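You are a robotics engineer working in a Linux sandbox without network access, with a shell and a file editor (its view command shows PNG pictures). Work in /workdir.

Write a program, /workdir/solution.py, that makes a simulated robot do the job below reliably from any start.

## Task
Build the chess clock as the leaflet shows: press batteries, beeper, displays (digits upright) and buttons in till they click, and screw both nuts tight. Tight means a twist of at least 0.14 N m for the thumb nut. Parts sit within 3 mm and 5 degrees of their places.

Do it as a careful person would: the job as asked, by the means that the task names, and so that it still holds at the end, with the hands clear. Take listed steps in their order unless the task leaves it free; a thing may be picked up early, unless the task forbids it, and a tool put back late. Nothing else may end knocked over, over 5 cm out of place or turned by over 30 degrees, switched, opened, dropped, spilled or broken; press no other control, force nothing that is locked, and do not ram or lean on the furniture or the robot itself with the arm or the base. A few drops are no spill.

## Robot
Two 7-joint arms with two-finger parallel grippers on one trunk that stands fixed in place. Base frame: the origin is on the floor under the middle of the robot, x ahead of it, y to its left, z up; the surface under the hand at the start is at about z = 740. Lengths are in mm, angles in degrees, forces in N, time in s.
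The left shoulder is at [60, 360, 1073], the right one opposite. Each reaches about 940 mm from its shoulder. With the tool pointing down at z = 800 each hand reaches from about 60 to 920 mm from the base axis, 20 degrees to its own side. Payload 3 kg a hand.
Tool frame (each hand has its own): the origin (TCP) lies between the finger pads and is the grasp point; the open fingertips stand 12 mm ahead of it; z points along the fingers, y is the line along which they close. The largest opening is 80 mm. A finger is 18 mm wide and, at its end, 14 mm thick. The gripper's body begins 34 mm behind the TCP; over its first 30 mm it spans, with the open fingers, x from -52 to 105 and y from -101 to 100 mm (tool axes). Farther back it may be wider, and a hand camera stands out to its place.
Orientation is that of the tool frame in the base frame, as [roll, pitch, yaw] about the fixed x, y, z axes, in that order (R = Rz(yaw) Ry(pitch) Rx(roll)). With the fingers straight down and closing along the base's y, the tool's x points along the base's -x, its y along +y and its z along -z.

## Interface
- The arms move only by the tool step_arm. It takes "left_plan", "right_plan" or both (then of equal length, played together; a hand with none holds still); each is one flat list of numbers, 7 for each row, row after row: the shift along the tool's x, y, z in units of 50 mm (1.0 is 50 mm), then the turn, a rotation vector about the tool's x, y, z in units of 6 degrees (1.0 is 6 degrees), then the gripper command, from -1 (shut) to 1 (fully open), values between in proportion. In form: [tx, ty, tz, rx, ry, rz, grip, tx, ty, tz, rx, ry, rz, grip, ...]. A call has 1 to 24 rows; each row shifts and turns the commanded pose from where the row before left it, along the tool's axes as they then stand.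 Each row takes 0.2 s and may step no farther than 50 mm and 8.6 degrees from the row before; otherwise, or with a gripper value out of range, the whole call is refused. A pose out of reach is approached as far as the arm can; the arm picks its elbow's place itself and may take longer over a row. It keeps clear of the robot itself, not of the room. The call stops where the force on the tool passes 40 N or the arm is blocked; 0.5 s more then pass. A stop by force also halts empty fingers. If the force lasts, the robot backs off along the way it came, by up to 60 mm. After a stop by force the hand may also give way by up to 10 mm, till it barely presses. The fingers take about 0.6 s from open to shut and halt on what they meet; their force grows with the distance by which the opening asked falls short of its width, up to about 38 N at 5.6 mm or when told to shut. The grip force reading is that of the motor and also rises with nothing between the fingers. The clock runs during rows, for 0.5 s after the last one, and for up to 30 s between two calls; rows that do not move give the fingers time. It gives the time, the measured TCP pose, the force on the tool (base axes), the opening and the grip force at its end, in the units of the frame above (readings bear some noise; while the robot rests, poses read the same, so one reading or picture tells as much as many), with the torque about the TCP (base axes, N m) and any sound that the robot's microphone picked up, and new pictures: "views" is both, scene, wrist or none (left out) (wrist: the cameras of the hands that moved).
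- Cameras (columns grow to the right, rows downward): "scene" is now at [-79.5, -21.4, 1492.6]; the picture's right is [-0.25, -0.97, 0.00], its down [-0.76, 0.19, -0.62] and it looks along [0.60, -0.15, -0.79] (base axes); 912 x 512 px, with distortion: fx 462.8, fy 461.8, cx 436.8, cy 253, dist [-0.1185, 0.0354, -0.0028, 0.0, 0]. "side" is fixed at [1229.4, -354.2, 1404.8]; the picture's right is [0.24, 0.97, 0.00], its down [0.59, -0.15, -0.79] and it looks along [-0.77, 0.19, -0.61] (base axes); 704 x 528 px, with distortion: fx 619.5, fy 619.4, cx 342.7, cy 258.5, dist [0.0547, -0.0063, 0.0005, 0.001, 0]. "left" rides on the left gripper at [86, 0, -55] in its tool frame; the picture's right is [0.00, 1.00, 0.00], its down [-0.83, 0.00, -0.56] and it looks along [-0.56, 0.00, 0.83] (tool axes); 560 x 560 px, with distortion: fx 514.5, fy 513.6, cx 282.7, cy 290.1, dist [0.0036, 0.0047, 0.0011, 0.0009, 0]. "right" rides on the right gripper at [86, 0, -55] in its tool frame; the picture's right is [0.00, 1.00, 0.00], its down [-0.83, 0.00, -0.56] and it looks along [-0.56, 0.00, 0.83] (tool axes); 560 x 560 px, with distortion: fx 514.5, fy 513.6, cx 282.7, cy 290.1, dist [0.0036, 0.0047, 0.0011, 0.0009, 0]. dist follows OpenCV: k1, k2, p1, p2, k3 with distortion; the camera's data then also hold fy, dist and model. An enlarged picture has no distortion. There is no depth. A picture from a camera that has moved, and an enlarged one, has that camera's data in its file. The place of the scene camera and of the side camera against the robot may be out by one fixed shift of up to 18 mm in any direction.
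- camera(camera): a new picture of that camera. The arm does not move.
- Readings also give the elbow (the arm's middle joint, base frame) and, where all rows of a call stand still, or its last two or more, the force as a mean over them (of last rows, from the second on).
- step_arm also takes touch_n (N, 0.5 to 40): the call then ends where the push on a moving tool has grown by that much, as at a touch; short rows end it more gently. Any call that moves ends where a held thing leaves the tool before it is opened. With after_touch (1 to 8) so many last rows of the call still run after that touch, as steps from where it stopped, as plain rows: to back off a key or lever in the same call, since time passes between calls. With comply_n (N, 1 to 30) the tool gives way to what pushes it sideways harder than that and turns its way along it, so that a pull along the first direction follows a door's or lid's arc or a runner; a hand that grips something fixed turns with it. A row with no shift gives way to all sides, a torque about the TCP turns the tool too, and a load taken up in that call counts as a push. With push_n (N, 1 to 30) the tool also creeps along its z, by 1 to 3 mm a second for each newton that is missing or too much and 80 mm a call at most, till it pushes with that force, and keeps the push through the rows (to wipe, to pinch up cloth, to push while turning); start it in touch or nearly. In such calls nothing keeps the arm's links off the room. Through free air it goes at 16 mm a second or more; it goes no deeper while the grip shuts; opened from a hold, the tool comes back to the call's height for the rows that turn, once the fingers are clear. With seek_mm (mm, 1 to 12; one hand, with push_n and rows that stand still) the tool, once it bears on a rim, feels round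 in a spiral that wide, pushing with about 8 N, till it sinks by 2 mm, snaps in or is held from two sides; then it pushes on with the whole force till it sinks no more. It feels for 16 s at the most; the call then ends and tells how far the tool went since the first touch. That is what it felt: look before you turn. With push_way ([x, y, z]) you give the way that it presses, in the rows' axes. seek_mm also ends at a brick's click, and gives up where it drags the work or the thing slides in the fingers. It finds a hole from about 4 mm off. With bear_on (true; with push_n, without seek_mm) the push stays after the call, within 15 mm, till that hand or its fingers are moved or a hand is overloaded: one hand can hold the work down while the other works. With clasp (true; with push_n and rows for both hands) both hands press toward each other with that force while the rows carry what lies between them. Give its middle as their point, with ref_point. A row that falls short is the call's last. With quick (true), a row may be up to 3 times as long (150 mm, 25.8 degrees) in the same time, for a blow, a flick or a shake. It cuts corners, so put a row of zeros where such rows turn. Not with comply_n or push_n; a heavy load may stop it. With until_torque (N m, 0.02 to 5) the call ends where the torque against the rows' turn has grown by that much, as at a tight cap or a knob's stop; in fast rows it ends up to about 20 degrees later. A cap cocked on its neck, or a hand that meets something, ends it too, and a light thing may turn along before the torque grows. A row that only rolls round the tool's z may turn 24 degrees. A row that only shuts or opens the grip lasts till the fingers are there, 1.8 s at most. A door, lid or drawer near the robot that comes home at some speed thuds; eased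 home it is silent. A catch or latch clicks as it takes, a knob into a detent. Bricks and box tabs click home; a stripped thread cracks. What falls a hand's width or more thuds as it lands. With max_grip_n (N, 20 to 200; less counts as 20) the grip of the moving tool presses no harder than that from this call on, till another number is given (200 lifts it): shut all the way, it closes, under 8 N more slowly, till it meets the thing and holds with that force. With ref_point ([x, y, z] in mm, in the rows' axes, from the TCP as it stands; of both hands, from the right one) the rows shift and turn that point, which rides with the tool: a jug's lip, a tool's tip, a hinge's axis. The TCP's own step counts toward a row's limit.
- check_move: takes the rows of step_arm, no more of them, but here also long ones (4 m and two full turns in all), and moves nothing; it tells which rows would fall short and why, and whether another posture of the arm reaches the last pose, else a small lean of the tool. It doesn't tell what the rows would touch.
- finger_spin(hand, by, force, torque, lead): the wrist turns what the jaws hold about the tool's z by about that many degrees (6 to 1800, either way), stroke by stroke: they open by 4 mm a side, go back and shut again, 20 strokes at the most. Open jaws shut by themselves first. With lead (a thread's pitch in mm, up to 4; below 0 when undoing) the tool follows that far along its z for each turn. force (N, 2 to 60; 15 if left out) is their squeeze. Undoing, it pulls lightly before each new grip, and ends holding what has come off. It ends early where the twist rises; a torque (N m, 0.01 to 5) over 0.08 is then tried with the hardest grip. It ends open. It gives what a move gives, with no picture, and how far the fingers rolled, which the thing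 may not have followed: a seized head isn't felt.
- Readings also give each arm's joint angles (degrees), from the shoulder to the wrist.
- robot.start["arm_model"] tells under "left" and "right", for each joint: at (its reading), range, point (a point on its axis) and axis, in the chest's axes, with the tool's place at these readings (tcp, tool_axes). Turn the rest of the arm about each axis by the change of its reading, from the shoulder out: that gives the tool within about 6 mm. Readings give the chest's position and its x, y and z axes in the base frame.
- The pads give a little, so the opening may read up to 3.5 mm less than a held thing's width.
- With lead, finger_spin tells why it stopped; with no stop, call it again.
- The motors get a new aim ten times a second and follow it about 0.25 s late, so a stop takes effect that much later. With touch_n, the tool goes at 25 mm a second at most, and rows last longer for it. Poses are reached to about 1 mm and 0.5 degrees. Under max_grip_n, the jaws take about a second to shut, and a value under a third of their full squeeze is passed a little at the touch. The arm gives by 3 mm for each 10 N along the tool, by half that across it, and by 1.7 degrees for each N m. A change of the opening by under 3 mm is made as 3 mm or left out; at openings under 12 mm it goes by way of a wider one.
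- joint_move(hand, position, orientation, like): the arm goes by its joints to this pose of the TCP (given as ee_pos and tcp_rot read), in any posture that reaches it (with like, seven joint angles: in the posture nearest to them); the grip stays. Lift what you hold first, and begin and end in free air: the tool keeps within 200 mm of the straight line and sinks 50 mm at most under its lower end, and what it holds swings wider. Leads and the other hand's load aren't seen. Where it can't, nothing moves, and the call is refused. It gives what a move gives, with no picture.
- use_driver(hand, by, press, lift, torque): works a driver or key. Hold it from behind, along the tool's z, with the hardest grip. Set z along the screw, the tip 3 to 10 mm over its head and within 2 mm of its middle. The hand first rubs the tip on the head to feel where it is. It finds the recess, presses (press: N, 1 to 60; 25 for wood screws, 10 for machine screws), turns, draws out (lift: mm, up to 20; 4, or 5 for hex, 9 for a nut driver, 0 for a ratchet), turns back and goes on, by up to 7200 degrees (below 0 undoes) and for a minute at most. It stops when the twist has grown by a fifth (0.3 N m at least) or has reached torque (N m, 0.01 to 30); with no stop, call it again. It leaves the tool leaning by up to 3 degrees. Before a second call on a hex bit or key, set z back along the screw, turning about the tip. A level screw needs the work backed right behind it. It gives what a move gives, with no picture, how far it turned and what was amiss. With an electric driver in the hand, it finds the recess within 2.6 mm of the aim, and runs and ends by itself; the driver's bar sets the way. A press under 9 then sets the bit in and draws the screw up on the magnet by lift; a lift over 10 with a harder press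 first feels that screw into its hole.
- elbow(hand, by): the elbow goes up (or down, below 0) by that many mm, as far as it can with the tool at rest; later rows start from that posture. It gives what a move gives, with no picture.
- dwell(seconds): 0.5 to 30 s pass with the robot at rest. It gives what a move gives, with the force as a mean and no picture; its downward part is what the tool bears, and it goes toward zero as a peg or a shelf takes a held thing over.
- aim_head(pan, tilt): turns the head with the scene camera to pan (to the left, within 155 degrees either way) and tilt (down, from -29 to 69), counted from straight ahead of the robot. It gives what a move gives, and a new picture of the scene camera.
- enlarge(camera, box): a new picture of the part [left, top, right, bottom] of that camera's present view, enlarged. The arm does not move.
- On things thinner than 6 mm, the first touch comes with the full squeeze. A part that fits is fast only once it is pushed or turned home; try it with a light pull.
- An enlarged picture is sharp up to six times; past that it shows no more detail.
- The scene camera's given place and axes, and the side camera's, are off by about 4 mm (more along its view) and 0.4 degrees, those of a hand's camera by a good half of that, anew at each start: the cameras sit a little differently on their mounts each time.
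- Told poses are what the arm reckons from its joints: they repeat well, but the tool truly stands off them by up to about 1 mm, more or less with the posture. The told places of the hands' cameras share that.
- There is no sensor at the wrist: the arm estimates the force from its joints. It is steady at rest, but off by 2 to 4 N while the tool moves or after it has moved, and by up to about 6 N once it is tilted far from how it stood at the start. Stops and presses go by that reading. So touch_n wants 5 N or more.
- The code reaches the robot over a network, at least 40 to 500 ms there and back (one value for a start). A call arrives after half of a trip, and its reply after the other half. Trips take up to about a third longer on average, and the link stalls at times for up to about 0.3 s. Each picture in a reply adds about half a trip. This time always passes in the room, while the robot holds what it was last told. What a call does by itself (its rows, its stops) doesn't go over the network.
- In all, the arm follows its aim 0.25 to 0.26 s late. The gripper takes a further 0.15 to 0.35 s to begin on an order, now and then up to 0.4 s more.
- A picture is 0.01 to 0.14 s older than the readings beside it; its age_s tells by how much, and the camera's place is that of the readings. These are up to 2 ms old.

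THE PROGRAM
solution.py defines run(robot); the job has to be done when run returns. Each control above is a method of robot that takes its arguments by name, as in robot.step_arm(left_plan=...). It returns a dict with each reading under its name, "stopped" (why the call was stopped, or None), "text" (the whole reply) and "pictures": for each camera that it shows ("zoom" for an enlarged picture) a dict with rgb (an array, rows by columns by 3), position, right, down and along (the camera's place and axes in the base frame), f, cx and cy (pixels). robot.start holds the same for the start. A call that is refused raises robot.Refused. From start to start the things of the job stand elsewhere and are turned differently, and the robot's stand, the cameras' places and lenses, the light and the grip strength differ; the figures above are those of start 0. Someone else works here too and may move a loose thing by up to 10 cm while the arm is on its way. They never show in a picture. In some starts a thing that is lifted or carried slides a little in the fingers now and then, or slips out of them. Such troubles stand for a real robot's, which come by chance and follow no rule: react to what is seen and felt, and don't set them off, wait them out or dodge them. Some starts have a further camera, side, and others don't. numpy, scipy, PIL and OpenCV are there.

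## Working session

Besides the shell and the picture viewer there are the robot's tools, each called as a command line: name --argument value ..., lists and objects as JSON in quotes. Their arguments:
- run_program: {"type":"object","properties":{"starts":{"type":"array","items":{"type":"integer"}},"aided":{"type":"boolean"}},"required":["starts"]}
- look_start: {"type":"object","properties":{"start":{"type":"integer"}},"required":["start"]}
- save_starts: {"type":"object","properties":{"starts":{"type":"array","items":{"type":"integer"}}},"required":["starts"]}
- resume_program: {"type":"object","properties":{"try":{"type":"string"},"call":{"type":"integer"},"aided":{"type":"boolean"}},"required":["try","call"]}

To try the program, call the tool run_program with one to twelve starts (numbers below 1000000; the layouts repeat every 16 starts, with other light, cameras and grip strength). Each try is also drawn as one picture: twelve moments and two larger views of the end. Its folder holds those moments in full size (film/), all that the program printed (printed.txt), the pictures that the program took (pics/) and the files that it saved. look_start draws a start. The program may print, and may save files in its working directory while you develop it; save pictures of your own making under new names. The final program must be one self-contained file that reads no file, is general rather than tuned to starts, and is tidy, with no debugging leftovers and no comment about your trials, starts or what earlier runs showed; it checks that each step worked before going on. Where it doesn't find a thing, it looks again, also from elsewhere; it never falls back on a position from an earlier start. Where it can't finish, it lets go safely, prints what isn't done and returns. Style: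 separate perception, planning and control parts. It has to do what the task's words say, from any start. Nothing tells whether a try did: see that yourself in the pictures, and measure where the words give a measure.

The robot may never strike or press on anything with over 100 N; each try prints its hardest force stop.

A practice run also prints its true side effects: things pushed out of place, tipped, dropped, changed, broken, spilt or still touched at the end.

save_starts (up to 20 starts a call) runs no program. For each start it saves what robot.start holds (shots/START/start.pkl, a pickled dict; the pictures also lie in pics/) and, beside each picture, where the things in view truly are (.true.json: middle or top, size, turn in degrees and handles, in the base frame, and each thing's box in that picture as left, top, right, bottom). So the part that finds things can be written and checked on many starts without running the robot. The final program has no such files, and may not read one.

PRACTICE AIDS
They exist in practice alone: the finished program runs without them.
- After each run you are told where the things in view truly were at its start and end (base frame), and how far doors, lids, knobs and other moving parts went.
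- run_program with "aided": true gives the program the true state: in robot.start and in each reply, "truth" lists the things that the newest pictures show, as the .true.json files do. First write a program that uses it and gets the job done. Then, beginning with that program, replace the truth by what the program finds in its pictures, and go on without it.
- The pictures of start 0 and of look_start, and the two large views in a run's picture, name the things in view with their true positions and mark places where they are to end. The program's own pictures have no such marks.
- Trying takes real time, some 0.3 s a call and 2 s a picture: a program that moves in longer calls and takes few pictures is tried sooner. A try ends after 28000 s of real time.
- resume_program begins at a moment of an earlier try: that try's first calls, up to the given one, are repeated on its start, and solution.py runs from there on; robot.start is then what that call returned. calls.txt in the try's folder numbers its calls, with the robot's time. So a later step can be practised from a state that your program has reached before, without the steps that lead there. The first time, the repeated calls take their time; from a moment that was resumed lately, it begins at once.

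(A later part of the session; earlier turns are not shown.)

```bash
cd /workdir; cat src/50_kin.py src/52_grasps.py src/54_planner.py
```

```text
# ======================================================================================
# Planning: reach, clearance and the choice of grasps
# ======================================================================================


class Kinematics:
    """One arm's joints, from the robot's own description of them."""

    EASY = np.array([0.0, 25.0, 0.0, 110.0, 0.0, 50.0, -45.0])
    STIFFNESS = np.array([0.25, 0.2, 1.0, 0.2, 0.3, 0.2, 0.1])

    def __init__(self, model, chest):
        self.rest = np.array(model["at"], float)
        self.limits = np.array(model["range"], float)
        self.points = chest(model["point"])
        self.axes = unit(model["axis"]) @ chest.R.T
        self.tool = chest @ Pose(model["tcp"], unit(model["tool_axes"]).T)
        self.shoulder = self.points[0]
        self.efforts = {}

    def chain(self, joints):
        """Points on the joint axes, the axes and the tool's pose."""
        moved, points, axes = Pose(), [], []
        for point, axis, rot in zip(self.points, self.axes,
                                    turn(self.axes * (joints - self.rest)[:, None])):
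            points.append(moved(point))
            axes.append(moved.R @ axis)
            moved = moved @ Pose(point - rot @ point, rot)
        return np.array(points), np.array(axes), moved @ self.tool

    def strain(self, joints):
        """How awkward a posture is: far from the easy one, near a limit, or stretched out."""
        room = np.minimum(joints - self.limits[:, 0], self.limits[:, 1] - joints)
        return float(np.linalg.norm(self.STIFFNESS * (joints - self.EASY))
                     + 2 * np.maximum(25 - room, 0).sum() + 2 * max(60 - joints[3], 0))

    def settle(self, target, seed, bias=None, margin=7.0):
        """Joints that reach target, found from seed and drawn towards bias; None if it fails."""
        low, high = self.limits[:, 0] + margin, self.limits[:, 1] - margin
        low[3] = max(low[3], 36.0)
        bias = self.EASY if bias is None else bias
        joints = np.clip(seed, low, high)
        for step in range(40):
            points, axes, tool = self.chain(joints)
            miss = target.offset_from(tool) * [1, 1, 1, 4, 4, 4]
            slopes = np.vstack([np.radians(np.cross(axes, tool.p - points)).T, 4 * axes.T])
            pull = (0.05 * self.STIFFNESS) ** 2
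            change, free = np.zeros(7), np.ones(7, bool)
            for _ in range(3):
                part = slopes[:, free]
                change[:] = 0
                change[free] = np.linalg.solve(
                    part.T @ part + np.diag(pull[free] + 0.002 + 1e-3 * np.linalg.norm(miss)),
                    part.T @ miss + (pull * (bias - joints))[free])
                stuck = ((joints <= low) & (change < 0)) | ((joints >= high) & (change > 0))
                if not stuck.any():
                    break
                free &= ~stuck
            change *= min(1.0, 30 / max(np.abs(change).max(), 1e-9))
            joints = np.clip(joints + change, low, high)
            if np.abs(change).max() < 0.3:
                break
        miss = target.offset_from(self.chain(joints)[2])
        return joints if np.linalg.norm(miss[:3]) < 1.5 and np.linalg.norm(miss[3:]) < 1 else None

    def posture(self, target):
        """The least awkward joints for a tool pose, or None where it is out of reach."""
        wrist = target.p - 207 * target.R[:, 2]
        if np.linalg.norm(wrist - self.shoulder) > 810:
            return None
        seed = self.EASY.copy()
        seed[0] = heading(wrist - self.shoulder) * self.axes[0, 2]
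        _, axes, tool = self.chain(seed)
        tipped = shortest_turn(tool.R[:, 2], target.R[:, 2])
        roll = turn_of(target.R @ (tipped @ tool.R).T) @ (tipped @ axes[6])
        found = []
        for last in seed[6] + roll + np.array([-360.0, 0.0, 360.0]):
            if self.limits[6, 0] - 50 < last < self.limits[6, 1] + 50:
                found.append(self.settle(target, np.r_[seed[:6], last]))
        return min((joints for joints in found if joints is not None), key=self.strain, default=None)

    def effort(self, target):
        """The cost of reaching a tool pose; endless where it is out of reach."""
        key = tuple(np.round(np.r_[target.p / 4, target.R[:, 1:].ravel() * 20]).astype(int))
        if key not in self.efforts:
            joints = self.posture(target)
            self.efforts[key] = np.inf if joints is None else self.strain(joints) / 10
        return self.efforts[key]


class Grasp:
    """The tool's pose in a part's frame, the part's width between the pads, and a cost."""

    def __init__(self, pose, width, cost=0.0):
        self.pose, self.width, self.cost = pose, width, cost


def pinches(site, inward, across, width, depths, cost=0.0):
    """Grasps that close along across, with the fingertips at each depth inward of the site."""
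    grasps = []
    for (rank, depth), lean, sign in itertools.product(enumerate(depths), (0, -12, 12, -24, 24), (1, -1)):
        axes = np.c_[np.cross(sign * across, inward), sign * across, inward] @ turn([0, lean, 0])
        reach = (depth - 9 * abs(np.sin(np.radians(lean)))) / np.cos(np.radians(lean))
        if reach > 2:
            pose = Pose(site, axes).advanced(reach - FINGERTIP)
            grasps.append(Grasp(pose, width, cost + 1.5 * rank + abs(lean) / 6))
    return grasps


def from_above(x, y, z, across, width, depths, cost=0.0):
    return pinches([x, y, z], -Z_AXIS, across, width, depths, cost)


def from_end(z, inward, width, depths):
    """Along a round part's axis."""
    return [grasp for angle in range(0, 180, 15)
            for grasp in pinches([0, 0, z], inward * Z_AXIS, level(angle), width, depths)]


def from_side(z, width, depths, cost=0.0):
    """On the flanks of a round part that lies with its x down."""
    return pinches([0, 0, z], X_AXIS, Y_AXIS, width, depths, cost)


def by_ends(z, length, depths):
    """On the two ends of a round part that lies with its x down."""
    return [grasp for y in (0, -4, 4)
            for grasp in pinches([0, y, z], X_AXIS, Z_AXIS, length, depths, 2 + abs(y) / 2)]


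def plunger_grasps():
    return from_end(37, -1, 22, [11]) + from_end(0, 1, 8, [14]) + from_side(12, 8, [4, 2.5])


GRASPS = {
    CASE: [*(grasp for side in (-1, 1) for grasp in from_above(0, side * 48.5, 26, Y_AXIS, 3, [13], 1 + side)),
           *from_above(0, 34, 34, Y_AXIS, 20.5, [12], 3),
           *(grasp for side in (-1, 1) for grasp in from_above(side * 83.5, -10, 26, X_AXIS, 3, [13], 6))],
    BEEPER: from_end(15, -1, 16, [9.5, 7.5]) + from_end(0, 1, 16, [6]) + from_side(-2.5, 16, [6]),
    BATTERY: [*(grasp for z in (0, -10, 10) for grasp in from_side(z, 14.5, [4, 5.5, 2.5], abs(z) / 3)),
              *by_ends(0, 50, [5.5, 3])],
    BOARD: from_above(0, 12, 14, X_AXIS, 16, [8]) + from_above(0, 12, 14, Y_AXIS, 24, [9], 0.5),
    DISPLAY: [*(grasp for x in (0, -12, 12) for grasp in from_above(x, 0, 14, Y_AXIS, 23.8, [6.2, 10], abs(x) / 3)),
              *from_above(0, 0, 14, X_AXIS, 57.8, [10, 7])],
    BUTTON: [*from_end(22, -1, 13, [7.3]), *from_end(0, 1, 13, [10]), *from_side(2.5, 13, [5, 3]),
             *from_side(11, 13, [5, 3], 1), *by_ends(11, 22, [5.5, 3])],
    ROCKER: [grasp for x in (-20, 20) for grasp in from_above(x, 0, 5, Y_AXIS, 9.5, [7])],
    COVER: [*(grasp for x in (0, -25, 25) for grasp in from_above(x, 34, 28, Y_AXIS, 24, [11], abs(x) / 10)),
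            *from_above(0, -2, 15, X_AXIS, 23.6, [11], 2)],
    NUT: [*from_end(14, -1, 19.7, [7.5, 5]), *from_end(0, 1, 19.7, [7.5]), *from_side(-1.5, 19.7, [6]),
          *from_side(9, 19.7, [6], 1), *by_ends(7, 14, [6])],
    WHITE_PLUNGER: plunger_grasps(),
    BLACK_PLUNGER: plunger_grasps(),
}


def rolled(kind, pose, down, ahead):
    """The same pose of a round part, with its x down where it lies and ahead where it stands."""
    if not kind.round:
        return pose
    towards = down if abs(pose.R[:, 2] @ down) < 0.7 else ahead
    return Pose(pose.p, pose.R @ turn([0, 0, heading(towards @ pose.R)]))


class Load:
    """A thing between the pads, with its pose in the tool frame."""

    def __init__(self, thing, pose, width):
        self.thing, self.kind, self.width = thing, thing.kind, width
        self.pose = rolled(thing.kind, pose, Z_AXIS, X_AXIS)

    def tool_for(self, pose):
        """The tool's pose that puts the thing at that pose."""
        return pose @ self.pose.inverse()


FAR_APART = 12.0


def gap_between(one, other):
    """The distance between two (shape, pose) pairs, up to FAR_APART; below zero where they overlap."""
    gap = FAR_APART
    for (shape, pose), (solid, solid_pose) in ((one, other), (other, one)):
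        points = (solid_pose.inverse() @ pose)(shape.probes)
        low, high = solid.bounds
        points = points[((points > low - gap) & (points < high + gap)).all(1)]
        if len(points):
            gap = min(gap, solid.distance(points).min())
    return gap


def crowding(gap):
    return np.inf if gap < 0.4 else max(12 / (gap + 0.6) - 1, 0)


class Choice:
    """An option of the planner, with its cost."""

    def __init__(self, cost, **details):
        self.cost = cost
        vars(self).update(details)


def cheapest(choices):
    return min((choice for choice in choices if choice and choice.cost < np.inf),
               key=lambda choice: choice.cost, default=None)


class Planner:
    """Chooses grasps and poses by clearance and reach; it holds for the world as it now is."""

    DETOUR = 20.0                           # the cost of having to set a part down on the way

    def __init__(self, world, arms, lenient=False):
        self.world, self.arms, self.lenient = world, arms, lenient
        self.placements = {}

    def other(self, arm):
        return next(other for other in self.arms if other is not arm)

    def crowding_of(self, body, skipped=()):
        """The cost of a (shape, pose) pair's nearness to the table and to what lies on it."""
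        shape, pose = body
        points = pose(shape.probes)
        if points[:, 2].min() < TABLE_Z + 0.6:
            return np.inf
        cost, low, high = 0.0, points.min(0) - 30, points.max(0) + 30
        for thing in self.world.others(*skipped):
            outline = thing.outline
            if (outline.max(0) > low).all() and (outline.min(0) < high).all():
                doubt = 0.0 if self.lenient and thing.kind is not LEAFLET else thing.doubt
                gap = gap_between(body, (thing.kind.shape, thing.pose.lifted(-doubt)))
                cost += crowding(gap if gap == FAR_APART else gap - doubt)
        return min(cost, 60.0) if self.lenient else cost

    def stance(self, arm, tool, opening, skipped=()):
        """The cost of having the hand at that pose."""
        cost = self.crowding_of((hand_shape(opening), tool), skipped)
        return cost + arm.kinematics.effort(tool) if cost < np.inf else cost

    def placement(self, arm, load, slot):
        """The best pose in the case's frame in which the arm can put its load into the slot."""
        key = arm.name, slot.name, tuple(np.round(np.r_[load.pose.p, load.pose.R.ravel()], 2) + 0.0)
        if key not in self.placements:
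            clock, options = self.world.clock, []
            for pose in slot.variants:
                tool = load.tool_for(pose)
                if angle_between(tool.R[:, 2], -Z_AXIS) < (4 if slot.kind is NUT else 30):
                    cost = crowding(gap_between((hand_shape(load.width + 3), tool), (clock.kind.shape, Pose())))
                    if cost < np.inf:
                        cost += self.stance(arm, clock.pose @ tool, load.width + 3, [clock, load.thing])
                    options.append(Choice(cost, pose=pose))
            self.placements[key] = cheapest(options)
        return self.placements[key]

    def taking(self, load):
        """The grasp by which the other hand can take a round part from its upper end."""
        axis, options = load.pose.R[:, 2], []
        if not load.kind.round or load.kind is BATTERY or axis[0] > 0.3 or axis[2] < -0.3:
            return None
        for grasp in GRASPS[load.kind]:
            tool = load.pose @ grasp.pose
            if grasp.pose.R[2, 2] < -0.999 and tool.R[1, 1] < -0.99:
                gap = gap_between((hand_shape(load.width), Pose()), (hand_shape(grasp.width), tool))
                options.append(Choice(grasp.cost + crowding(gap - 0.8), grasp=grasp, tool=tool))
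        return cheapest(options)

    def meeting(self, giver):
        """Where the giver is to hold out its load."""
        taking = self.taking(giver.load)
        lean = -angle_between(taking.tool.R[:, 2], Z_AXIS) / 2
        options = []
        for x, height in itertools.product((560, 500, 620), (130, 170)):
            tool = Pose([x, 0, TABLE_Z + height], tool_axes(-90 * giver.side, lean))
            options.append(Choice(height / 40 + self.stance(giver, tool, 30)
                                  + self.stance(self.other(giver), tool @ taking.tool, 30)
                                  + self.stance(self.other(giver), (tool @ taking.tool).advanced(-80), 30), tool=tool))
        return cheapest(options)

    def onward(self, arm, load, slot):
        """The cost of getting a load from the hand into the slot."""
        direct = self.placement(arm, load, slot)
        if direct:
            return min(direct.cost, self.DETOUR)
        taking = self.taking(load)
        if taking:
            taken = Load(load.thing, taking.grasp.pose.inverse(), taking.grasp.width)
            placement = self.placement(self.other(arm), taken, slot)
            return min(taking.cost + (placement.cost if placement else np.inf), self.DETOUR)
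        return self.DETOUR + 5

    def pick(self, thing, slot=None, arms=None):
        """The best arm, grasp and opening for a thing that is bound for the slot, if for any."""
        best = None
        pose = rolled(thing.kind, thing.pose, -Z_AXIS, X_AXIS)
        for grasp in sorted(GRASPS[thing.kind], key=lambda grasp: grasp.cost):
            if best and grasp.cost + 2 > best.cost:
                break
            tool = pose @ grasp.pose
            if angle_between(tool.R[:, 2], -Z_AXIS) > 36:
                continue
            opened = cheapest(Choice(extra + self.crowding_of((hand_shape(grasp.width + spare), tool), [thing]),
                                     opening=grasp.width + spare) for spare, extra in ((8, 0), (4.5, 2)))
            for arm in (arms or self.arms) if opened else ():
                cost = grasp.cost + opened.cost + arm.kinematics.effort(tool)
                if cost < (best.cost if best else np.inf):
                    load = Load(thing, grasp.pose.inverse(), grasp.width)
                    cost += self.onward(arm, load, slot) if slot else 0
                    best = cheapest([best, Choice(cost, thing=thing, arm=arm, grasp=grasp, opening=opened.opening)])
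        return best

    def overhead(self, arm, pose):
        """The pose, raised over all that lies about and drawn back from the leaflet."""
        points = pose(hand_shape(80).probes)
        if arm.load:
            points = np.vstack([points, (pose @ arm.load.pose)(arm.load.kind.shape.corners)])
        skyline = max((thing.outline[:, 2].max() for thing in self.world.things if thing.kind is not LEAFLET),
                      default=TABLE_Z + 150)
        pose = pose.lifted(max(max(skyline, TABLE_Z + 50) + 20 - points[:, 2].min(), 0))
        for leaflet in self.world.of_kind(LEAFLET):
            normal = leaflet.pose.R[:, 2]
            ahead = (pose.p - leaflet.pose.p) @ normal
            pose = pose.shifted(unit(normal * [1, 1, 0]) * max(125 - ahead, 0) / np.linalg.norm(normal[:2]))
        return pose

    def route(self, arm, goal, joints):
        """Poses that lead over everything to the goal, turning the way that the joints allow."""
        start, end = self.overhead(arm, arm.aim), self.overhead(arm, goal)
        count = int(np.abs(joints - arm.joints).max() / 30) + 1
        between = [Pose(start.towards(end, share).p, arm.kinematics.chain(arm.joints + (joints - arm.joints) * share)[2].R)
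                   for share in np.arange(1, count) / count]
        return [arm.aim.lifted(start.p[2] - arm.aim.p[2]), start, *(self.overhead(arm, pose) for pose in between),
                end, goal.lifted(end.p[2] - goal.p[2]), goal]

    def lookout(self, arm, tool, backs, opening=40):
        """A free pose some way back from the tool's pose, at the first of these distances that will do."""
        for back in backs:
            if self.stance(arm, tool.advanced(-back), opening) < 25:
                return tool.advanced(-back)
        return None

    def clock_lookout(self, arm, tool, point):
        """A pose near the tool's from which the camera sees much of the clock past the load."""
        clock, options = self.world.clock, []
        points = clock.pose(clock.kind.shape.points[::3])
        weights = np.exp(-np.linalg.norm(points - point, axis=1) / 80)
        for back, x, y in itertools.product((90, 130), (0, -45, -90), (0, -60, 60)):
            pose = (tool @ Pose([x, y, 0])).lifted(back)
            seen = weights @ arm.preview(pose).shows(points) / weights.sum()
            options.append(Choice(np.linalg.norm(pose.p - tool.p) / 60 - 10 * seen, pose=pose))
        for option in sorted(options, key=lambda option: option.cost):
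            if self.stance(arm, option.pose, 40) < 25:
                return option.pose
        return None


class FloorPlan:
    """The table from above, as a grid, for finding room on it."""

    PITCH, ORIGIN, SIZE = 5.0, np.array([300.0, -750.0]), (130, 300)

    def __init__(self, world, arms):
        self.world = world
        self.places = self.ORIGIN + self.PITCH * np.stack(np.indices(self.SIZE), -1)
        self.shoulders = {arm.name: arm.kinematics.shoulder[:2] for arm in arms}

    def covered(self, outlines):
        mask = np.zeros(self.SIZE, np.uint8)
        for outline in outlines:
            cells = np.round((outline[:, :2] - self.ORIGIN) / self.PITCH).astype(np.int32)
            cv2.fillConvexPoly(mask, cv2.convexHull(np.ascontiguousarray(cells[:, ::-1])), 1)
        return mask

    def room(self, outlines, footprint):
        """For each place, the gap that a footprint there leaves to the outlines and the table's edge."""
        free = self.covered([self.world.outline]) & (1 - self.covered(outlines))
        distance = cv2.distanceTransform(free, cv2.DIST_L2, 5) * self.PITCH
        kernel = self.covered([footprint[:, :2] + self.ORIGIN + 22 * self.PITCH])[:45, :45]
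        kernel[22, 22] = 1
        return cv2.erode(distance, kernel)

    def stretch(self, names, points):
        """For each place, how far points that go with it lie beyond the easy reach of these arms."""
        spans = [np.linalg.norm(self.places + point[:2] - self.shoulders[name], axis=-1)
                 for name in names for point in points]
        return np.max([np.maximum(span - 745, 400 - span) for span in spans], axis=0).clip(0)

    def best_places(self, costs, poses, count):
        """The cheapest few poses, given a map of costs for each pose about the origin."""
        costs = np.array(costs)[:, ::2, ::2]
        order = np.unravel_index(np.argsort(costs, axis=None)[:count], costs.shape)
        return [poses[index].shifted([*self.places[2 * row, 2 * column], TABLE_Z])
                for index, row, column in zip(*order) if costs[index, row, column] < np.inf]

    def spots(self, arm, thing, rest, kept_free=()):
        """Good poses in which the arm might set a thing down, the best first."""
        outlines = [other.outline for other in self.world.others(thing)] + list(kept_free)
        poses, costs = [], []
        for yaw in range(0, 360, 30):
            poses.append(flat_pose([0, 0, 0], yaw) @ rest)
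            room = self.room(outlines, poses[-1](thing.kind.shape.corners))
            costs.append(np.where(room < 10, np.inf, np.maximum(40 - room, 0)) + abs(wrap(yaw - 90, 180)) / 20
                         + self.stretch([arm.name], np.zeros((1, 3))) + self.stretch(self.shoulders, np.zeros((1, 3))) / 30
                         + np.linalg.norm(self.places - thing.pose.p[:2], axis=-1) / 100)
        return self.best_places(costs, poses, 400)

    def site(self):
        """Where the case had best stand: within reach of both arms, with little to clear away."""
        clock = self.world.clock
        small = [thing for thing in self.world.of_kind(*PARTS) if thing.kind.span < 100]
        fixed = [thing.outline for thing in self.world.others(clock, *small)]
        poses, costs = [], []
        for change in range(-90, 91, 15):
            poses.append(flat_pose([0, 0, 0], clock.pose.yaw + change))
            footprint = poses[-1](CASE.shape.corners)
            room = self.room(fixed, footprint)
            cost = np.where(room < 10, np.inf, np.maximum(20 - room, 0)) + abs(change) / 15
            cost += self.stretch(self.shoulders, poses[-1]([slot.pose.p for slot in SLOTS]))
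            cost += np.linalg.norm(self.places - clock.pose.p[:2], axis=-1) / 50
            costs.append(cost + sum(8 * (self.room([thing.outline], footprint) < 15) for thing in small))
        return self.best_places(costs, poses, 1)
```

```bash
cd /workdir; cat src/60_control.py src/62_inspector.py src/64_handler.py
```

```text
# ======================================================================================
# Control: the arms and their cameras
# ======================================================================================


class Setback(Exception):
    """A step did not work out; it may be tried again."""


class Hemmed(Setback):
    """There is no room for the fingers round a thing."""

    def __init__(self, thing):
        super().__init__(f"the {thing.kind.name} is hemmed in")
        self.thing = thing


class Link:
    """Calls the robot and keeps its newest readings."""

    def __init__(self, robot):
        self.robot = robot
        self.readings = dict(robot.start)
        self.sounds = []

    def call(self, name, **arguments):
        try:
            reply = getattr(self.robot, name)(**arguments)
        except self.robot.Refused as refusal:
            raise Setback(f"{name} was refused: {refusal}") from None
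        self.readings.update(reply)
        if reply.get("heard"):
            self.sounds.append(str(reply["heard"]))
        return reply


class Arm:
    """One arm with its gripper and its camera."""

    ROW_SHIFT, ROW_TURN, CALL_ROWS = 45.0, 8.0, 24
    GIVE = 0.33                             # mm for each newton along the tool

    def __init__(self, link, name):
        self.link, self.name = link, name
        start = link.readings
        chest = Pose(start["chest position"], np.array(start["chest axes"], float).T)
        self.kinematics = Kinematics(start["arm_model"][name], chest)
        self.side = 1.0 if name == "left" else -1.0
        self.aim = self.pose                # the commanded pose, from which rows are counted
        self.opening = min(self.width, 80.0)
        self.lens = View(start["pictures"][name])
        self.told_mount = self.pose.inverse() @ self.lens.told
        self.correction, self.palette = Pose(), None
        self.load = None

    def reading(self, what):
        return self.link.readings[f"{self.name}_{what}"]

    @property
    def pose(self):
        angles = self.reading("tcp_rot")
        return Pose(self.reading("ee_pos"), Rotation.from_euler("xyz", angles, degrees=True).as_matrix())

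    @property
    def joints(self):
        return np.array(self.reading("joint angles"), float)

    @property
    def width(self):
        return float(self.reading("grip_width"))

    @property
    def force(self):
        return np.array(self.reading("contact_force"), float)

    @property
    def lag(self):
        """How far the tool is from its aim, in mm and degrees together."""
        return float(np.linalg.norm(self.aim.offset_from(self.pose)))

    @property
    def mount(self):
        """The camera's pose in the tool frame."""
        return self.told_mount @ self.correction

    def play(self, poses, **options):
        """Sends one row for each pose; returns the last reply."""
        reply = None
        for first in range(0, len(poses), self.CALL_ROWS):
            plan = []
            for pose in poses[first:first + self.CALL_ROWS]:
                step = self.aim.inverse() @ pose
                plan += [*step.p / 50, *turn_of(step.R) / 6, self.opening / 40 - 1]
                self.aim = pose
            try:
                reply = self.link.call("step_arm", **{f"{self.name}_plan": [float(v) for v in plan]}, **options)
            except Setback:
                self.aim = self.pose
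                raise
            if reply["stopped"]:
                self.aim = self.pose
                break
        return reply

    def rows_along(self, poses, shift=ROW_SHIFT):
        """Poses one row apart that lead from the present aim through the given ones."""
        rows, last = [], self.aim
        for pose in poses:
            step = pose.offset_from(last)
            count = int(max(np.linalg.norm(step[:3]) / shift, np.linalg.norm(step[3:]) / self.ROW_TURN)) + 1
            rows += [last.towards(pose, (index + 1) / count) for index in range(count)]
            last = pose
        return rows

    def move(self, *poses, shift=ROW_SHIFT, leeway=5.0):
        """Straight moves through free air."""
        reply = self.play(self.rows_along(poses, shift))
        if reply["stopped"]:
            raise Setback(f"the {self.name} arm was stopped: {reply['stopped']}")
        if self.lag > leeway:
            raise Setback(f"the {self.name} arm fell short of its aim")

    def steady(self, pose):
        """Gets the tool exactly to a pose near by, leading the aim where the joints stick."""
        self.move(pose, shift=8)
        for _ in range(4):
            miss = pose.offset_from(self.pose)
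            if np.linalg.norm(miss[:2]) < 0.2:
                break
            self.play([self.aim.nudged(miss * 0.7)] * 2)

    def feel(self, shift, force, pace=2.5):
        """Moves by that shift, or till the push has grown by that force; tells whether it has."""
        start, way = self.aim, unit(shift)
        reply = self.play(self.rows_along([start.shifted(shift)], pace), touch_n=force)
        if "row's line" in (reply["stopped"] or ""):
            self.aim = start.shifted(way * ((self.pose.p - start.p) @ way))
        elif reply["stopped"]:
            raise Setback(f"the {self.name} arm was stopped: {reply['stopped']}")
        return bool(reply["stopped"])

    def press(self, force, **options):
        """Pushes straight down with that force, then eases off; returns the pose under the push."""
        idle = self.force[2]
        self.play([self.aim] * 5, push_n=force, push_way=(-self.aim.R[2]).tolist(), **options)
        pressed = self.pose
        for _ in range(3):
            if self.force[2] - idle > 3:
                self.play([self.aim.lifted(self.GIVE * (self.force[2] - idle))] * 2)
        self.aim = Pose(self.pose.p, self.aim.R)
        return pressed

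    def swing(self, pose, joints):
        """A move by the joints into the given posture."""
        angles = Rotation.from_matrix(pose.R).as_euler("xyz", degrees=True)
        reply = self.link.call("joint_move", hand=self.name, position=pose.p.tolist(),
                               orientation=angles.tolist(), like=joints.tolist())
        self.aim = self.pose if reply["stopped"] else pose
        if reply["stopped"]:
            raise Setback(f"the {self.name} arm was stopped: {reply['stopped']}")

    def set_opening(self, opening, **options):
        self.opening = float(np.clip(opening, 0, 80))
        return self.play([self.aim], **options)

    def screens(self, pose):
        """What hides things from the hand camera."""
        held = [(self.load.kind.shape, pose @ self.load.pose)] if self.load else []
        return [(fingers_shape(round(self.width)), pose), *held]

    def preview(self, pose):
        """The hand camera's view, but for its picture, with the tool at that pose."""
        self.lens.camera, self.lens.screens = pose @ self.mount, self.screens(pose)
        return self.lens

    def photograph(self, points=None, margin=0.0):
        """A picture of the hand camera, enlarged to the given points and margin (mm) round them."""
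        box = None if points is None else zoom_box(self.preview(self.pose), np.atleast_2d(points), margin)
        if box is None:
            picture = self.link.call("camera", camera=self.name)["pictures"][self.name]
        else:
            picture = self.link.call("enlarge", camera=self.name, box=box)["pictures"]["zoom"]
        view = View(picture, self.correction, self.palette)
        view.screens, self.palette = self.screens(self.pose), view.palette
        return view


def zoom_box(view, points, margin):
    """A box of the view's own proportions round the points; None if it is nearly the whole view."""
    pixels = view.project(points)
    spare = margin * view.scale(points.mean(0))
    low = np.clip(pixels.min(0) - spare, 0, view.size)
    high = np.clip(pixels.max(0) + spare, 0, view.size)
    share = max(((high - low) / view.size).max(), 1 / 5)
    if share > 0.88:
        return None
    half = view.size * share / 2
    middle = np.clip((low + high) / 2, half, view.size - half)
    return [int(round(v)) for v in (*(middle - half), *(middle + half))]


def viewing_pose(arm, point, yaw, lean, distance):
    """The tool pose that puts the point in the middle of the hand camera's picture."""
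    axes = tool_axes(yaw, lean)
    return Pose(np.asarray(point, float) - axes @ arm.mount([0, 0, distance]), axes)


class Crew:
    """Both arms, moved so that they keep clear of each other and of what is on the table."""

    def __init__(self, link, world):
        self.link, self.world = link, world
        self.arms = [Arm(link, name) for name in ("left", "right")]

    def planner(self, lenient=False):
        return Planner(self.world, self.arms, lenient)

    def travel(self, arm, goal, alone=True):
        """Takes the hand up, across and down to a pose; the other arm makes way first."""
        if alone:
            self.park(self.planner().other(arm))
        joints = arm.kinematics.posture(goal)
        if joints is None:
            raise Setback(f"the {arm.name} arm cannot reach its goal")
        *way, above, goal = self.planner().route(arm, goal, joints)
        arm.move(*way, leeway=np.inf)
        high = way[-1].lifted(50)
        wanted = arm.kinematics.settle(high, joints)
        if wanted is not None and (arm.lag > 5 or np.abs(arm.joints - wanted).max() > 30):
            arm.aim = arm.pose
            arm.move(arm.pose.lifted(50))
            arm.swing(high, wanted)
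        arm.move(above, goal)

    def park(self, *arms):
        for arm in arms:
            rest = Pose([430, arm.side * 500, TABLE_Z + 260], tool_axes(0))
            if np.linalg.norm(rest.offset_from(arm.pose)) > 10:
                self.travel(arm, rest, alone=False)


class Inspector:
    """Takes the cameras to where they are needed and keeps the world up to date."""

    HEAD_AIM = {"pan": -6, "tilt": 47}
    WORK_AREA = np.array(list(itertools.product((330, 1000), (-740, 620), [TABLE_Z])))
    STANCES = [(0, 25, 300), (0, 0, 200), (-75, 0, 220), (75, 0, 220), (-40, 20, 220), (40, 20, 220), (0, 38, 200)]

    def __init__(self, crew):
        self.crew, self.link, self.world = crew, crew.link, crew.world
        self.head_correction = Pose()

    def head_views(self):
        """A wide picture of the scene camera, and a close one of the table made of enlarged parts."""
        self.crew.park(*self.crew.arms)
        wide = View(self.link.call("aim_head", **self.HEAD_AIM)["pictures"]["scene"], self.head_correction)
        pixels = wide.project(self.WORK_AREA).clip(0, wide.size)
        low, high, size = pixels.min(0), pixels.max(0), np.round(wide.size * 0.28)
        starts = [np.linspace(a, b - step, int((b - a) / (step - 12)) + 1) for a, b, step in zip(low, high, size)]
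        boxes = [np.r_[corner, corner + size].astype(int).tolist() for corner in map(np.round, itertools.product(*starts))]
        tiles = [self.link.call("enlarge", camera="scene", box=box)["pictures"]["zoom"] for box in boxes]
        return wide, View(stitched(tiles), self.head_correction, wide.palette)

    def survey(self):
        views = self.head_views()
        self.world.survey(*views)
        if self.world.clock not in self.world.things:
            raise Setback("the case is not to be seen")
        return views

    def begin(self):
        """Finds everything, and the errors of the cameras with it."""
        world = self.world
        wide, close = self.survey()
        seen = world.clock.pose
        for arm in self.crew.arms:
            self.calibrate_hand(arm)
        shift = world.clock.pose.p - seen.p
        close.camera = close.camera.shifted(shift)
        targets = [(CASE.shape, world.clock.pose, [0.2, 0.2, 0.2, 0.05, 0.05, 0.05])]
        targets += [(thing.kind.shape, thing.pose.shifted(shift), [10, 10, 0.3, 0.1, 0.1, 3])
                    for thing in world.of_kind(COVER, *TRAYS)]
        self.head_correction, _ = calibrate([close], targets, 12)
        for view in (wide, close):
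            view.camera = view.told @ self.head_correction
        world.survey(wide, close)

    def calibrate_hand(self, arm):
        """Finds the hand camera's error from pictures of the case from many sides."""
        clock, views = self.world.clock, []
        for yaw, lean, distance in self.STANCES:
            outward = clock.centre - arm.kinematics.shoulder
            pose = viewing_pose(arm, clock.centre, heading(outward) + yaw, lean, distance)
            poses = (pose.shifted(-back * level(heading(outward))) for back in (0, 30, 60))
            pose = next((pose for pose in poses if self.crew.planner().stance(arm, pose, 80) < 12), None)
            if pose:
                self.crew.travel(arm, pose)
                views.append(arm.photograph())
                if len(views) == 1:
                    self.resight(views[0], clock, 40)
        if len(views) < 3:
            raise Setback(f"the {arm.name} hand cannot get a good look at the case")
        target = clock.kind.shape, grounded(CASE, clock.pose), [10, 10, 0.05, 0.03, 0.03, 10]
        correction, (pose,) = calibrate(views, [target], 3)
        if min(edge_support([view], clock.kind.shape, pose) for view in views) < 0.3:
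            raise Setback("the pictures of the case do not agree")
        arm.correction, clock.pose, clock.doubt = correction, pose, 0.5

    def resight(self, view, thing, reach):
        sighting = self.world.sight(view, thing, reach)
        if sighting is None:
            raise Setback(f"the {thing.kind.name} is not where it was")
        thing.pose = sighting.pose

    def look_over(self, arm, thing):
        """Finds a thing and its neighbours anew in a picture from some way off."""
        world = self.world
        view = arm.photograph(thing.outline, 70)
        self.resight(view, thing, 12 + 0.05 * thing.kind.span)
        for other in world.others(thing, *world.of_kind(LEAFLET)):
            if other.distance(thing.centre)[0] < 70 and view.shows(other.pose(other.kind.shape.points)).mean() > 0.25:
                sighting = world.sight(view, other, 0)
                if sighting:
                    other.pose, other.doubt = sighting.pose, 0.5
        thing.doubt = 0.5
        return view

    def look_closely(self, arm, thing, earlier):
        """Measures a thing in a close picture and an earlier one."""
        kind = thing.kind
        view = arm.photograph(thing.outline, 10)
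        self.resight(view, thing, 0)
        thing.pose = self.world.measured([earlier, view], thing)

    def check_load(self, arm):
        """Measures how a thing sits in the fingers."""
        load = arm.load
        view = arm.photograph((arm.pose @ load.pose)(load.kind.shape.corners), 6)
        view.camera, view.screens = arm.mount, arm.screens(Pose())[:1]
        load.pose = rolled(load.kind, held_pose(view, load.kind, load.pose), Z_AXIS, X_AXIS)

    def look_across(self, taker, giver):
        """The pose of the giver's load as the taker's camera sees it."""
        kind, believed = giver.load.kind, giver.pose @ giver.load.pose
        view = taker.photograph(believed(kind.shape.corners), 12).screened(giver.screens(giver.pose)[:1])
        pose = fit([view], kind.shape, believed, [1, 1, 1, 0.5, 0.5, 0.5], ROUGH_STAGES[2:] + FINE_STAGES)
        if edge_support([view], kind.shape, pose) < 0.3:
            raise Setback(f"the {kind.name} does not show in the {giver.name} hand")
        return pose

    def find_clock(self, arm, slot, earlier=()):
        """Measures the clock, and returns the pictures and the case's frame as the slot's guides give it."""
        world, clock = self.world, self.world.clock
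        view = arm.photograph(clock.outline, 15)
        views = [*earlier, view]
        if not earlier:
            self.resight(view, clock, 0)
        clock.pose = world.measured(views, clock)
        return views, world.guided_frame(views, slot.base)


class Handler:
    """Picks things up, passes them from hand to hand and sets them down."""

    def __init__(self, crew, inspector):
        self.crew, self.inspector, self.world = crew, inspector, crew.world

    def lookout(self, pick, backs):
        tool = rolled(pick.thing.kind, pick.thing.pose, -Z_AXIS, X_AXIS) @ pick.grasp.pose
        pose = self.crew.planner().lookout(pick.arm, tool, backs)
        if pose is None:
            raise Setback(f"there is no room to look at the {pick.thing.kind.name}")
        return pose

    def pick_up(self, pick, slot=None):
        """Looks at the thing, chooses the grasp again by what that shows, and lifts the thing."""
        arm, thing = pick.arm, pick.thing
        arm.opening = 80
        self.crew.travel(arm, self.lookout(pick, (150, 120, 90)))
        view = self.inspector.look_over(arm, thing)
        pick = self.crew.planner().pick(thing, slot, [arm])
        if pick is None:
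            raise Hemmed(thing)
        self.crew.travel(arm, self.lookout(pick, (65, 80, 100)))
        self.inspector.look_closely(arm, thing, view)
        tool = rolled(thing.kind, thing.pose, -Z_AXIS, X_AXIS) @ pick.grasp.pose
        arm.opening = pick.opening
        self.reach_in(arm, tool, 22)
        self.grip(arm, Load(thing, pick.grasp.pose.inverse(), pick.grasp.width))
        self.world.things.remove(thing)
        arm.move(arm.aim.advanced(-30), shift=10)

    def reach_in(self, arm, tool, depth):
        """Brings the open fingers round a thing, giving way if they meet anything."""
        arm.move(tool.advanced(-depth - 6), shift=12)
        arm.steady(tool.advanced(-depth))
        if arm.feel(tool.R[:, 2] * depth, 9, 5) and np.linalg.norm(arm.pose.p - tool.p) > 1.5:
            arm.move(arm.pose.advanced(-depth - 10), shift=10)
            raise Setback(f"the {arm.name} fingers met something")

    def grip(self, arm, load):
        arm.set_opening(0)
        if not -3.6 < arm.width - load.width < 1.5:
            width = arm.width
            arm.set_opening(max(width, load.width) + 5)
            arm.move(arm.aim.advanced(-40), shift=10)
            raise Setback(f"the fingers closed to {width:.1f} mm on the {load.kind.name}")
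        arm.load = load

    def release(self, arm, spare=4.0):
        """Opens the fingers and draws them off; returns where the thing was left."""
        load, pose = arm.load, arm.pose
        arm.set_opening(load.width + spare)
        arm.load = None
        arm.move(arm.aim.advanced(-25), shift=6, leeway=np.inf)
        if arm.lag > 1.5:
            arm.aim = arm.pose
        return pose @ load.pose

    def hand_over(self, giver):
        """Passes a part to the other hand, which takes it by its upper end."""
        planner, load = self.crew.planner(), giver.load
        taker, meeting = planner.other(giver), planner.meeting(giver)
        if meeting is None:
            raise Setback("there is no room for the hands to meet")
        self.crew.travel(giver, meeting.tool)
        self.inspector.check_load(giver)
        taking = planner.taking(load)
        if taking is None:
            raise Setback(f"the {load.kind.name} has slid in the fingers")
        taker.opening = 80
        self.crew.travel(taker, (giver.pose @ taking.tool).advanced(-70), alone=False)
        tool = self.inspector.look_across(taker, giver) @ (load.pose.inverse() @ taking.tool)
        taker.opening = taking.grasp.width + 8
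        self.reach_in(taker, tool, 14)
        self.grip(taker, Load(load.thing, taking.grasp.pose.inverse(), taking.grasp.width))
        self.release(giver, 8)
        giver.move(giver.aim.advanced(-50))
        return taker

    def set_down(self, arm, poses):
        """Puts the load down at the first of these poses that the hand can get to."""
        load, planner = arm.load, self.crew.planner()
        pose = next((pose for pose in poses if planner.stance(arm, load.tool_for(pose), load.width + 6) < 20), None)
        if pose is None:
            raise Setback(f"there is no room to put the {load.kind.name} down")
        self.crew.travel(arm, load.tool_for(pose).lifted(60))
        self.inspector.check_load(arm)
        tool = load.tool_for(pose)
        arm.move(tool.lifted(8), shift=12)
        arm.feel(-11 * Z_AXIS, 6)
        self.release(arm, 6)
        load.thing.pose, load.thing.doubt = pose, 2.0
        self.world.things.append(load.thing)

    def put_aside(self, arm, kept_free=()):
        load = arm.load
        rest = max(load.kind.rests, key=lambda rest: -load.tool_for(rest).R[2, 2])
        self.set_down(arm, FloorPlan(self.world, self.crew.arms).spots(arm, load.thing, rest, kept_free))
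```

```bash
cd /workdir; cat dev/exp2.py dev/debug.py dev/show.py dev/mk.sh dev/res.sh dev/tail.sh dev/replay.py; ls runs
```

```text
class Job:
    def __init__(self,robot):
        self.world=World(); self.crew=Crew(Link(robot),self.world); self.inspector=Inspector(self.crew); self.handler=Handler(self.crew,self.inspector)
    def fetch(self,slot):
        for _ in range(3):
            P=self.crew.planner(True); pick=cheapest(P.pick(t,slot) for t in self.world.of_kind(slot.kind)); note(slot.name,pick.arm.name,round(pick.cost),r1(pick.thing.centre))
            self.handler.pick_up(pick,slot); arm=pick.arm; P=self.crew.planner()
            if not P.placement(arm,arm.load,slot) and P.taking(arm.load): arm=self.handler.hand_over(arm)
            if P.placement(arm,arm.load,slot): return arm
            self.handler.put_aside(arm)
    def insert(self,arm,slot):
        W=self.world; load=arm.load; P=self.crew.planner(); place=P.placement(arm,load,slot).pose
        tool=load.tool_for(W.clock.pose@place)
        self.crew.travel(arm,P.clock_lookout(arm,tool,W.clock.pose(place.p)))
        self.inspector.check_load(arm)
        views,frame=self.inspector.find_clock(arm,slot)
        tool=load.tool_for(frame@place); arm.move(tool.lifted(90),tool.lifted(slot.entry+25))
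        views,frame=self.inspector.find_clock(arm,slot,views); note(' frame',r1(frame.offset_from(W.clock.pose)))
        tool=load.tool_for(frame@place); arm.move(tool.lifted(slot.entry+10),shift=10); arm.steady(tool.lifted(slot.entry+3))
        st=lambda t:note(' ',t,r1(frame.R.T@(arm.pose.p-tool.p)),'F',r1(arm.force),'w',arm.width)
        st('steady'); save_state(self,'above '+slot.name)
        t=arm.feel(-(slot.entry+7)*Z_AXIS,7); st(f'touch {t}')
        if slot.kind is NUT:
            r=arm.link.call('finger_spin',hand=arm.name,by=1800,force=15,torque=.2,lead=1.0); arm.aim=arm.pose; st('spin'); arm.load=None; arm.opening=arm.width; arm.move(arm.aim.lifted(25),shift=6)
        else:
            if slot.kind in(BEEPER,BATTERY,DISPLAY,BUTTON):
                for f in(12,20,30):
                    arm.link.sounds.clear(); P=arm.press(f); note(' push',f,r1(frame.R.T@(P.p-tool.p)),r1(arm.force))
                    if arm.link.sounds: break
            self.handler.release(arm)
        W.seat(slot,place); arm.opening=80; arm.move(arm.aim.lifted(40))
        v=arm.photograph((frame@place)(slot.kind.shape.corners),25); overlay([v],slot.kind.shape,frame@place,'done '+slot.name); dump('done',views=[v],kind=slot.kind.name,pose=frame@place)
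def run(robot):
    job=Job(robot); job.inspector.begin(); save_state(job,'begun')
    for slot in SLOTS:
        arm=job.fetch(slot); job.insert(arm,slot); save_state(job,slot.name)
    job.crew.park(*job.crew.arms)
run=quiet(run)

# ---- dev layer
import pickle, base64, os, time, traceback
DBG={'n':0,'calls':0}
def note(*a): print(f"[{DBG['calls']}]",*a,flush=True)
def overlay(views,shape,pose,tag):
    ims=[]
    for view in views:
        im=np.clip(view.rgb[...,::-1]*(170/max(np.percentile(view.rgb,97),60)),0,255).astype('u1').copy()
        for u in Edges(view,shape,pose).pixels: cv2.circle(im,(int(u[0]*16),int(u[1]*16)),14,(255,255,0),-1,cv2.LINE_AA,4)
        ims.append(im)
    DBG['n']+=1; cv2.imwrite(f"o{DBG['calls']:04d}_{tag.replace(' ','_')}.jpg",np.hstack(ims))
def dump(tag,**k):
    for key,v in k.items():
        if key=='views': k[key]=[dict(rgb=w.rgb,focal=w.focal,centre=w.centre,camera=(w.camera.p,w.camera.R),told=(w.told.p,w.told.R),cast=w.palette.cast,screens=[(shape_name(s),P.p,P.R) for s,P in w.screens]) for w in v]
        elif isinstance(v,Pose): k[key]=(v.p,v.R)
    pickle.dump(k,open(f"d{DBG['calls']:04d}_{tag.replace(' ','_')}.pkl",'wb'))
def shape_name(s):
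    for k in [CASE,*PARTS,*TRAYS]:
        if k.shape is s: return k.name
    return round(2*s.boxes[0,:,1].mean().__abs__()-14) if len(s.boxes)==6 else 'clock'
def wrap_method(cls,name):
    def deco(f):
        old=getattr(cls,name); setattr(cls,name,lambda self,*a,**k:f(old,self,*a,**k))
    return deco
def r1(v): return np.round(np.asarray(v,float),1).tolist()
def logcall(name,k,r):
    if DBG.get('replay'): return
    if isinstance(r,dict): r={**r,'pictures':{c:{**p,'rgb':cv2.imencode('.png',p['rgb'])[1] if DBG.get('full') else None} for c,p in (r.get('pictures') or {}).items()}}
    with open('log.pkl','ab') as f: pickle.dump((DBG['calls'],name,k,r),f)
@wrap_method(Link,'__init__')
def _(old,self,robot):
    old(self,robot); logcall('start',{},robot.start)
@wrap_method(Link,'call')
def _(old,self,name,**k):
    try: r=old(self,name,**k)
    except Setback as e: DBG['calls']+=1; logcall(name,k,str(e)); raise
    DBG['calls']+=1; logcall(name,k,r)
    if r.get('heard') or (r['stopped'] and "row's line" not in r['stopped']): note('   !',name,r.get('heard',''),(r['stopped'] or '')[:110])
    if 'seek_mm' in k or name=='finger_spin': note('   ',[l[:150] for l in r['text'].split('\n') if not l.startswith(('left','right','chest','head p','time_s','heard'))])
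    return r
@wrap_method(Inspector,'calibrate_hand')
def _(old,self,arm):
    old(self,arm); note('calib',arm.name,r1(arm.correction.offset_from(Pose())),self.world.clock.pose)
@wrap_method(World,'measured')
def _(old,self,views,thing):
    P=old(self,views,thing); overlay(views,thing.kind.shape,P,'m_'+thing.kind.name); dump('m',views=views,kind=thing.kind.name,pose=P,before=thing.pose)
    note(' measured',thing.kind.name,r1(P(thing.kind.middle)),'tilt%.1f'%P.tilt,'d',r1(P(thing.kind.middle)-thing.centre),'sup',[round(edge_support([v],thing.kind.shape,P),2) for v in views]); return P
_held=held_pose
def held_pose(view,kind,believed):
    P=_held(view,kind,believed); overlay([view],kind.shape,P,'h_'+kind.name); dump('h',views=[view],kind=kind.name,pose=P,before=believed)
    note(' held',kind.name,r1(P.offset_from(believed)),'sup%.2f'%edge_support([view],kind.shape,P)); return P
@wrap_method(Inspector,'look_across')
def _(old,self,taker,giver):
    P=old(self,taker,giver); note(' across',r1(P.offset_from(giver.pose@giver.load.pose))); return P
@wrap_method(Handler,'grip')
def _(old,self,arm,load):
    old(self,arm,load); note(' grip',arm.name,load.kind.name,arm.width,'at',r1(load.pose.p))
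@wrap_method(Arm,'swing')
def _(old,self,pose,joints):
    note(' swing',r1(self.joints),r1(joints)); old(self,pose,joints)
def save_state(job,tag):
    W=job.world; pk=lambda P:(P.p,P.R)
    S=dict(calls=DBG['calls'],outline=W.outline,things=[('clock' if t is W.clock else t.kind.name,pk(t.pose),t.doubt) for t in W.things],seated=[(s.name,pk(P)) for s,P in W.seated.items()],head=pk(job.inspector.head_correction),
      arms=[dict(cor=pk(a.correction),cast=a.palette.cast,opening=a.opening,aim=pk(a.aim),mount=pk(a.told_mount),lens=(a.lens.focal,a.lens.centre),kin=a.kinematics.__dict__|dict(efforts={},tool=pk(a.kinematics.tool)),load=a.load and (a.load.kind.name,pk(a.load.pose),a.load.width)) for a in job.crew.arms])
    pickle.dump(S,open(f"s{DBG['calls']:04d}_{tag.replace(' ','_')}.pkl",'wb'))
def load_state(job,S):
    W=job.world; K={k.name:k for k in [CASE,LEAFLET,*TRAYS,*PARTS]}; DBG['calls']=S['calls']; W.outline=S['outline']; job.inspector.head_correction=Pose(*S['head'])
    for n,P in S['seated']: W.seat(next(s for s in SLOTS if s.name==n),Pose(*P))
    for n,P,d in S['things']:
        t=W.clock if n=='clock' else Thing(K[n],None); t.pose,t.doubt=Pose(*P),d; W.things.append(t)
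    for a,s in zip(job.crew.arms,S['arms']):
        a.correction=Pose(*s['cor']); a.palette=Palette.__new__(Palette); a.palette.cast=s['cast']; a.opening=s['opening']; a.aim=Pose(*s['aim']); a.told_mount=Pose(*s['mount']); a.lens.focal,a.lens.centre=s['lens']
        a.kinematics.__dict__.update(s['kin']|dict(tool=Pose(*s['kin']['tool'])))
        if s['load']: a.load=Load(Thing(K[s['load'][0]],Pose()),Pose(*s['load'][1]),s['load'][2])
import sys as _sys, builtins as _b
def quiet(f):
    """All prints go to notes.txt; only the last lines are echoed."""
    def g(robot):
        if DBG.get('replay'): return f(robot)
        out=_sys.stdout; _sys.stdout=open('notes.txt','w')
        try: f(robot)
        except Exception: traceback.print_exc(file=_sys.stdout)
        finally: _sys.stdout.close(); _sys.stdout=out; print(''.join(l[:160]+'\n' for l in open('notes.txt').read().split('\n')[-4:-1]))
    return g
import sys; sys.path.insert(0,'/workdir/dev'); from replay import *
import numpy as np
run=sys.argv[1]; a,b=int(sys.argv[2]),int(sys.argv[3]); 
for n,name,k,r in records(run):
    if a<=n<=b:
        if isinstance(r,str): print(n,name,'REFUSED',r); continue
        hs=[h for h in('left','right') if f'{h}_plan' in k or k.get('hand')==h or k.get('camera')==h] 
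        for h in hs if "time_s" in r else ():
            pl=np.array(k.get(f'{h}_plan',[0]*7)).reshape(-1,7)
            print(n,name,h[0],f't{r["time_s"]}',len(pl),(pl[:,:3].sum(0)*50).round(1),'g%.0f'%((pl[-1,6]+1)*40),{a:b for a,b in k.items() if 'plan' not in a and a not in('push_way','box','camera','hand')},r[h+'_ee_pos'],r[h+'_tcp_rot'],'F',r[h+'_contact_force'],'T',r[h+'_wrist_torque'],'w',r[h+'_grip_width'],r.get('heard',''),(r['stopped'] or '')[:70])
        if len(sys.argv)>4: print('   ',[l for l in r['text'].split('\n') if not l.startswith(('left','right','chest','head p','time_s'))])
#!/bin/bash
# usage: mk.sh extra.py  -> solution.py = src + extra
cd /workdir; cat src/*.py "$@" > solution.py
#!/bin/bash
# usage: res.sh statefile extra.py -> solution.py with STATE embedded
cd /workdir; echo "STATE=pickle.loads(base64.b64decode('$(base64 -w0 $1)'))" > tmp/state.py; shift; dev/mk.sh dev/debug.py tmp/state.py "$@"
#!/bin/bash
d=$(ls -d /workdir/runs/*_start$1 | tail -1); echo $d; shift; cat $d/notes.txt | cut -c1-${1:-200}
"""python dev/replay.py RUN [extra files]: runs src+extras offline against the logged replies (cwd tmp/rp)."""
import sys,os,glob,pickle,cv2,shutil
def records(run):
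    with open(f'{run}/log.pkl','rb') as f:
        while True:
            try: yield pickle.load(f)
            except EOFError: return
class End(BaseException): pass
class Fake:
    class Refused(Exception): pass
    def __init__(s,run,first=0):
        s.run=run; s.L=list(records(run)); s.i=0; s.files=dict(zip([n for n,_,_,r in s.L if not isinstance(r,str) and r['pictures']],sorted({int(os.path.basename(f).split('_')[0]) for f in glob.glob(run+'/pics/*.png')}))); s.start=s.fill(s.L[0]); s.i=first
        if first: s.start={**s.start,**{k:v for k,v in s.L[first][3].items() if k!='pictures'}}
    def fill(s,rec):
        n,_,_,r=rec
        if isinstance(r,str): raise s.Refused(r)
        for c,p in r['pictures'].items(): p['rgb']=cv2.imread(f'{s.run}/pics/{s.files[n]:03d}_{c}.png')[...,::-1]
        return r
    def __getattr__(s,name):
        def call(**k):
            s.i+=1
            if s.i>=len(s.L) or s.L[s.i][1]!=name: raise End(f'replay ends at {s.i}: wanted {name}, had {s.L[s.i][1] if s.i<len(s.L) else None}')
            return s.fill(s.L[s.i])
        return call
def load(*extra):
    g={}
    for f in sorted(glob.glob('/workdir/src/*.py'))+['/workdir/dev/debug.py',*extra]: exec(compile(open(f).read(),f,'exec'),g)
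    g['DBG']['replay']=True; shutil.rmtree('/workdir/tmp/rp',ignore_errors=True); os.makedirs('/workdir/tmp/rp'); os.chdir('/workdir/tmp/rp'); return g
if __name__=='__main__':
    run=os.path.abspath(sys.argv[1]); g=load(*[os.path.abspath(f) for f in sys.argv[2:]])
    try: g['run'](Fake(run))
    except End as e: print(e)
002_start5
003_start4
004_start4
005_start6
006_start4
007_start4
008_start4
009_start16
009_start17
010_start16
010_start18
010_start19
010_start21
010_start23
010_start24
010_start25
010_start26
010_start27
010_start28
010_start29
010_start30
011_start0
012_start0
013_start4
014_start4
015_start4
016_start4
017_start4
018_start4
```

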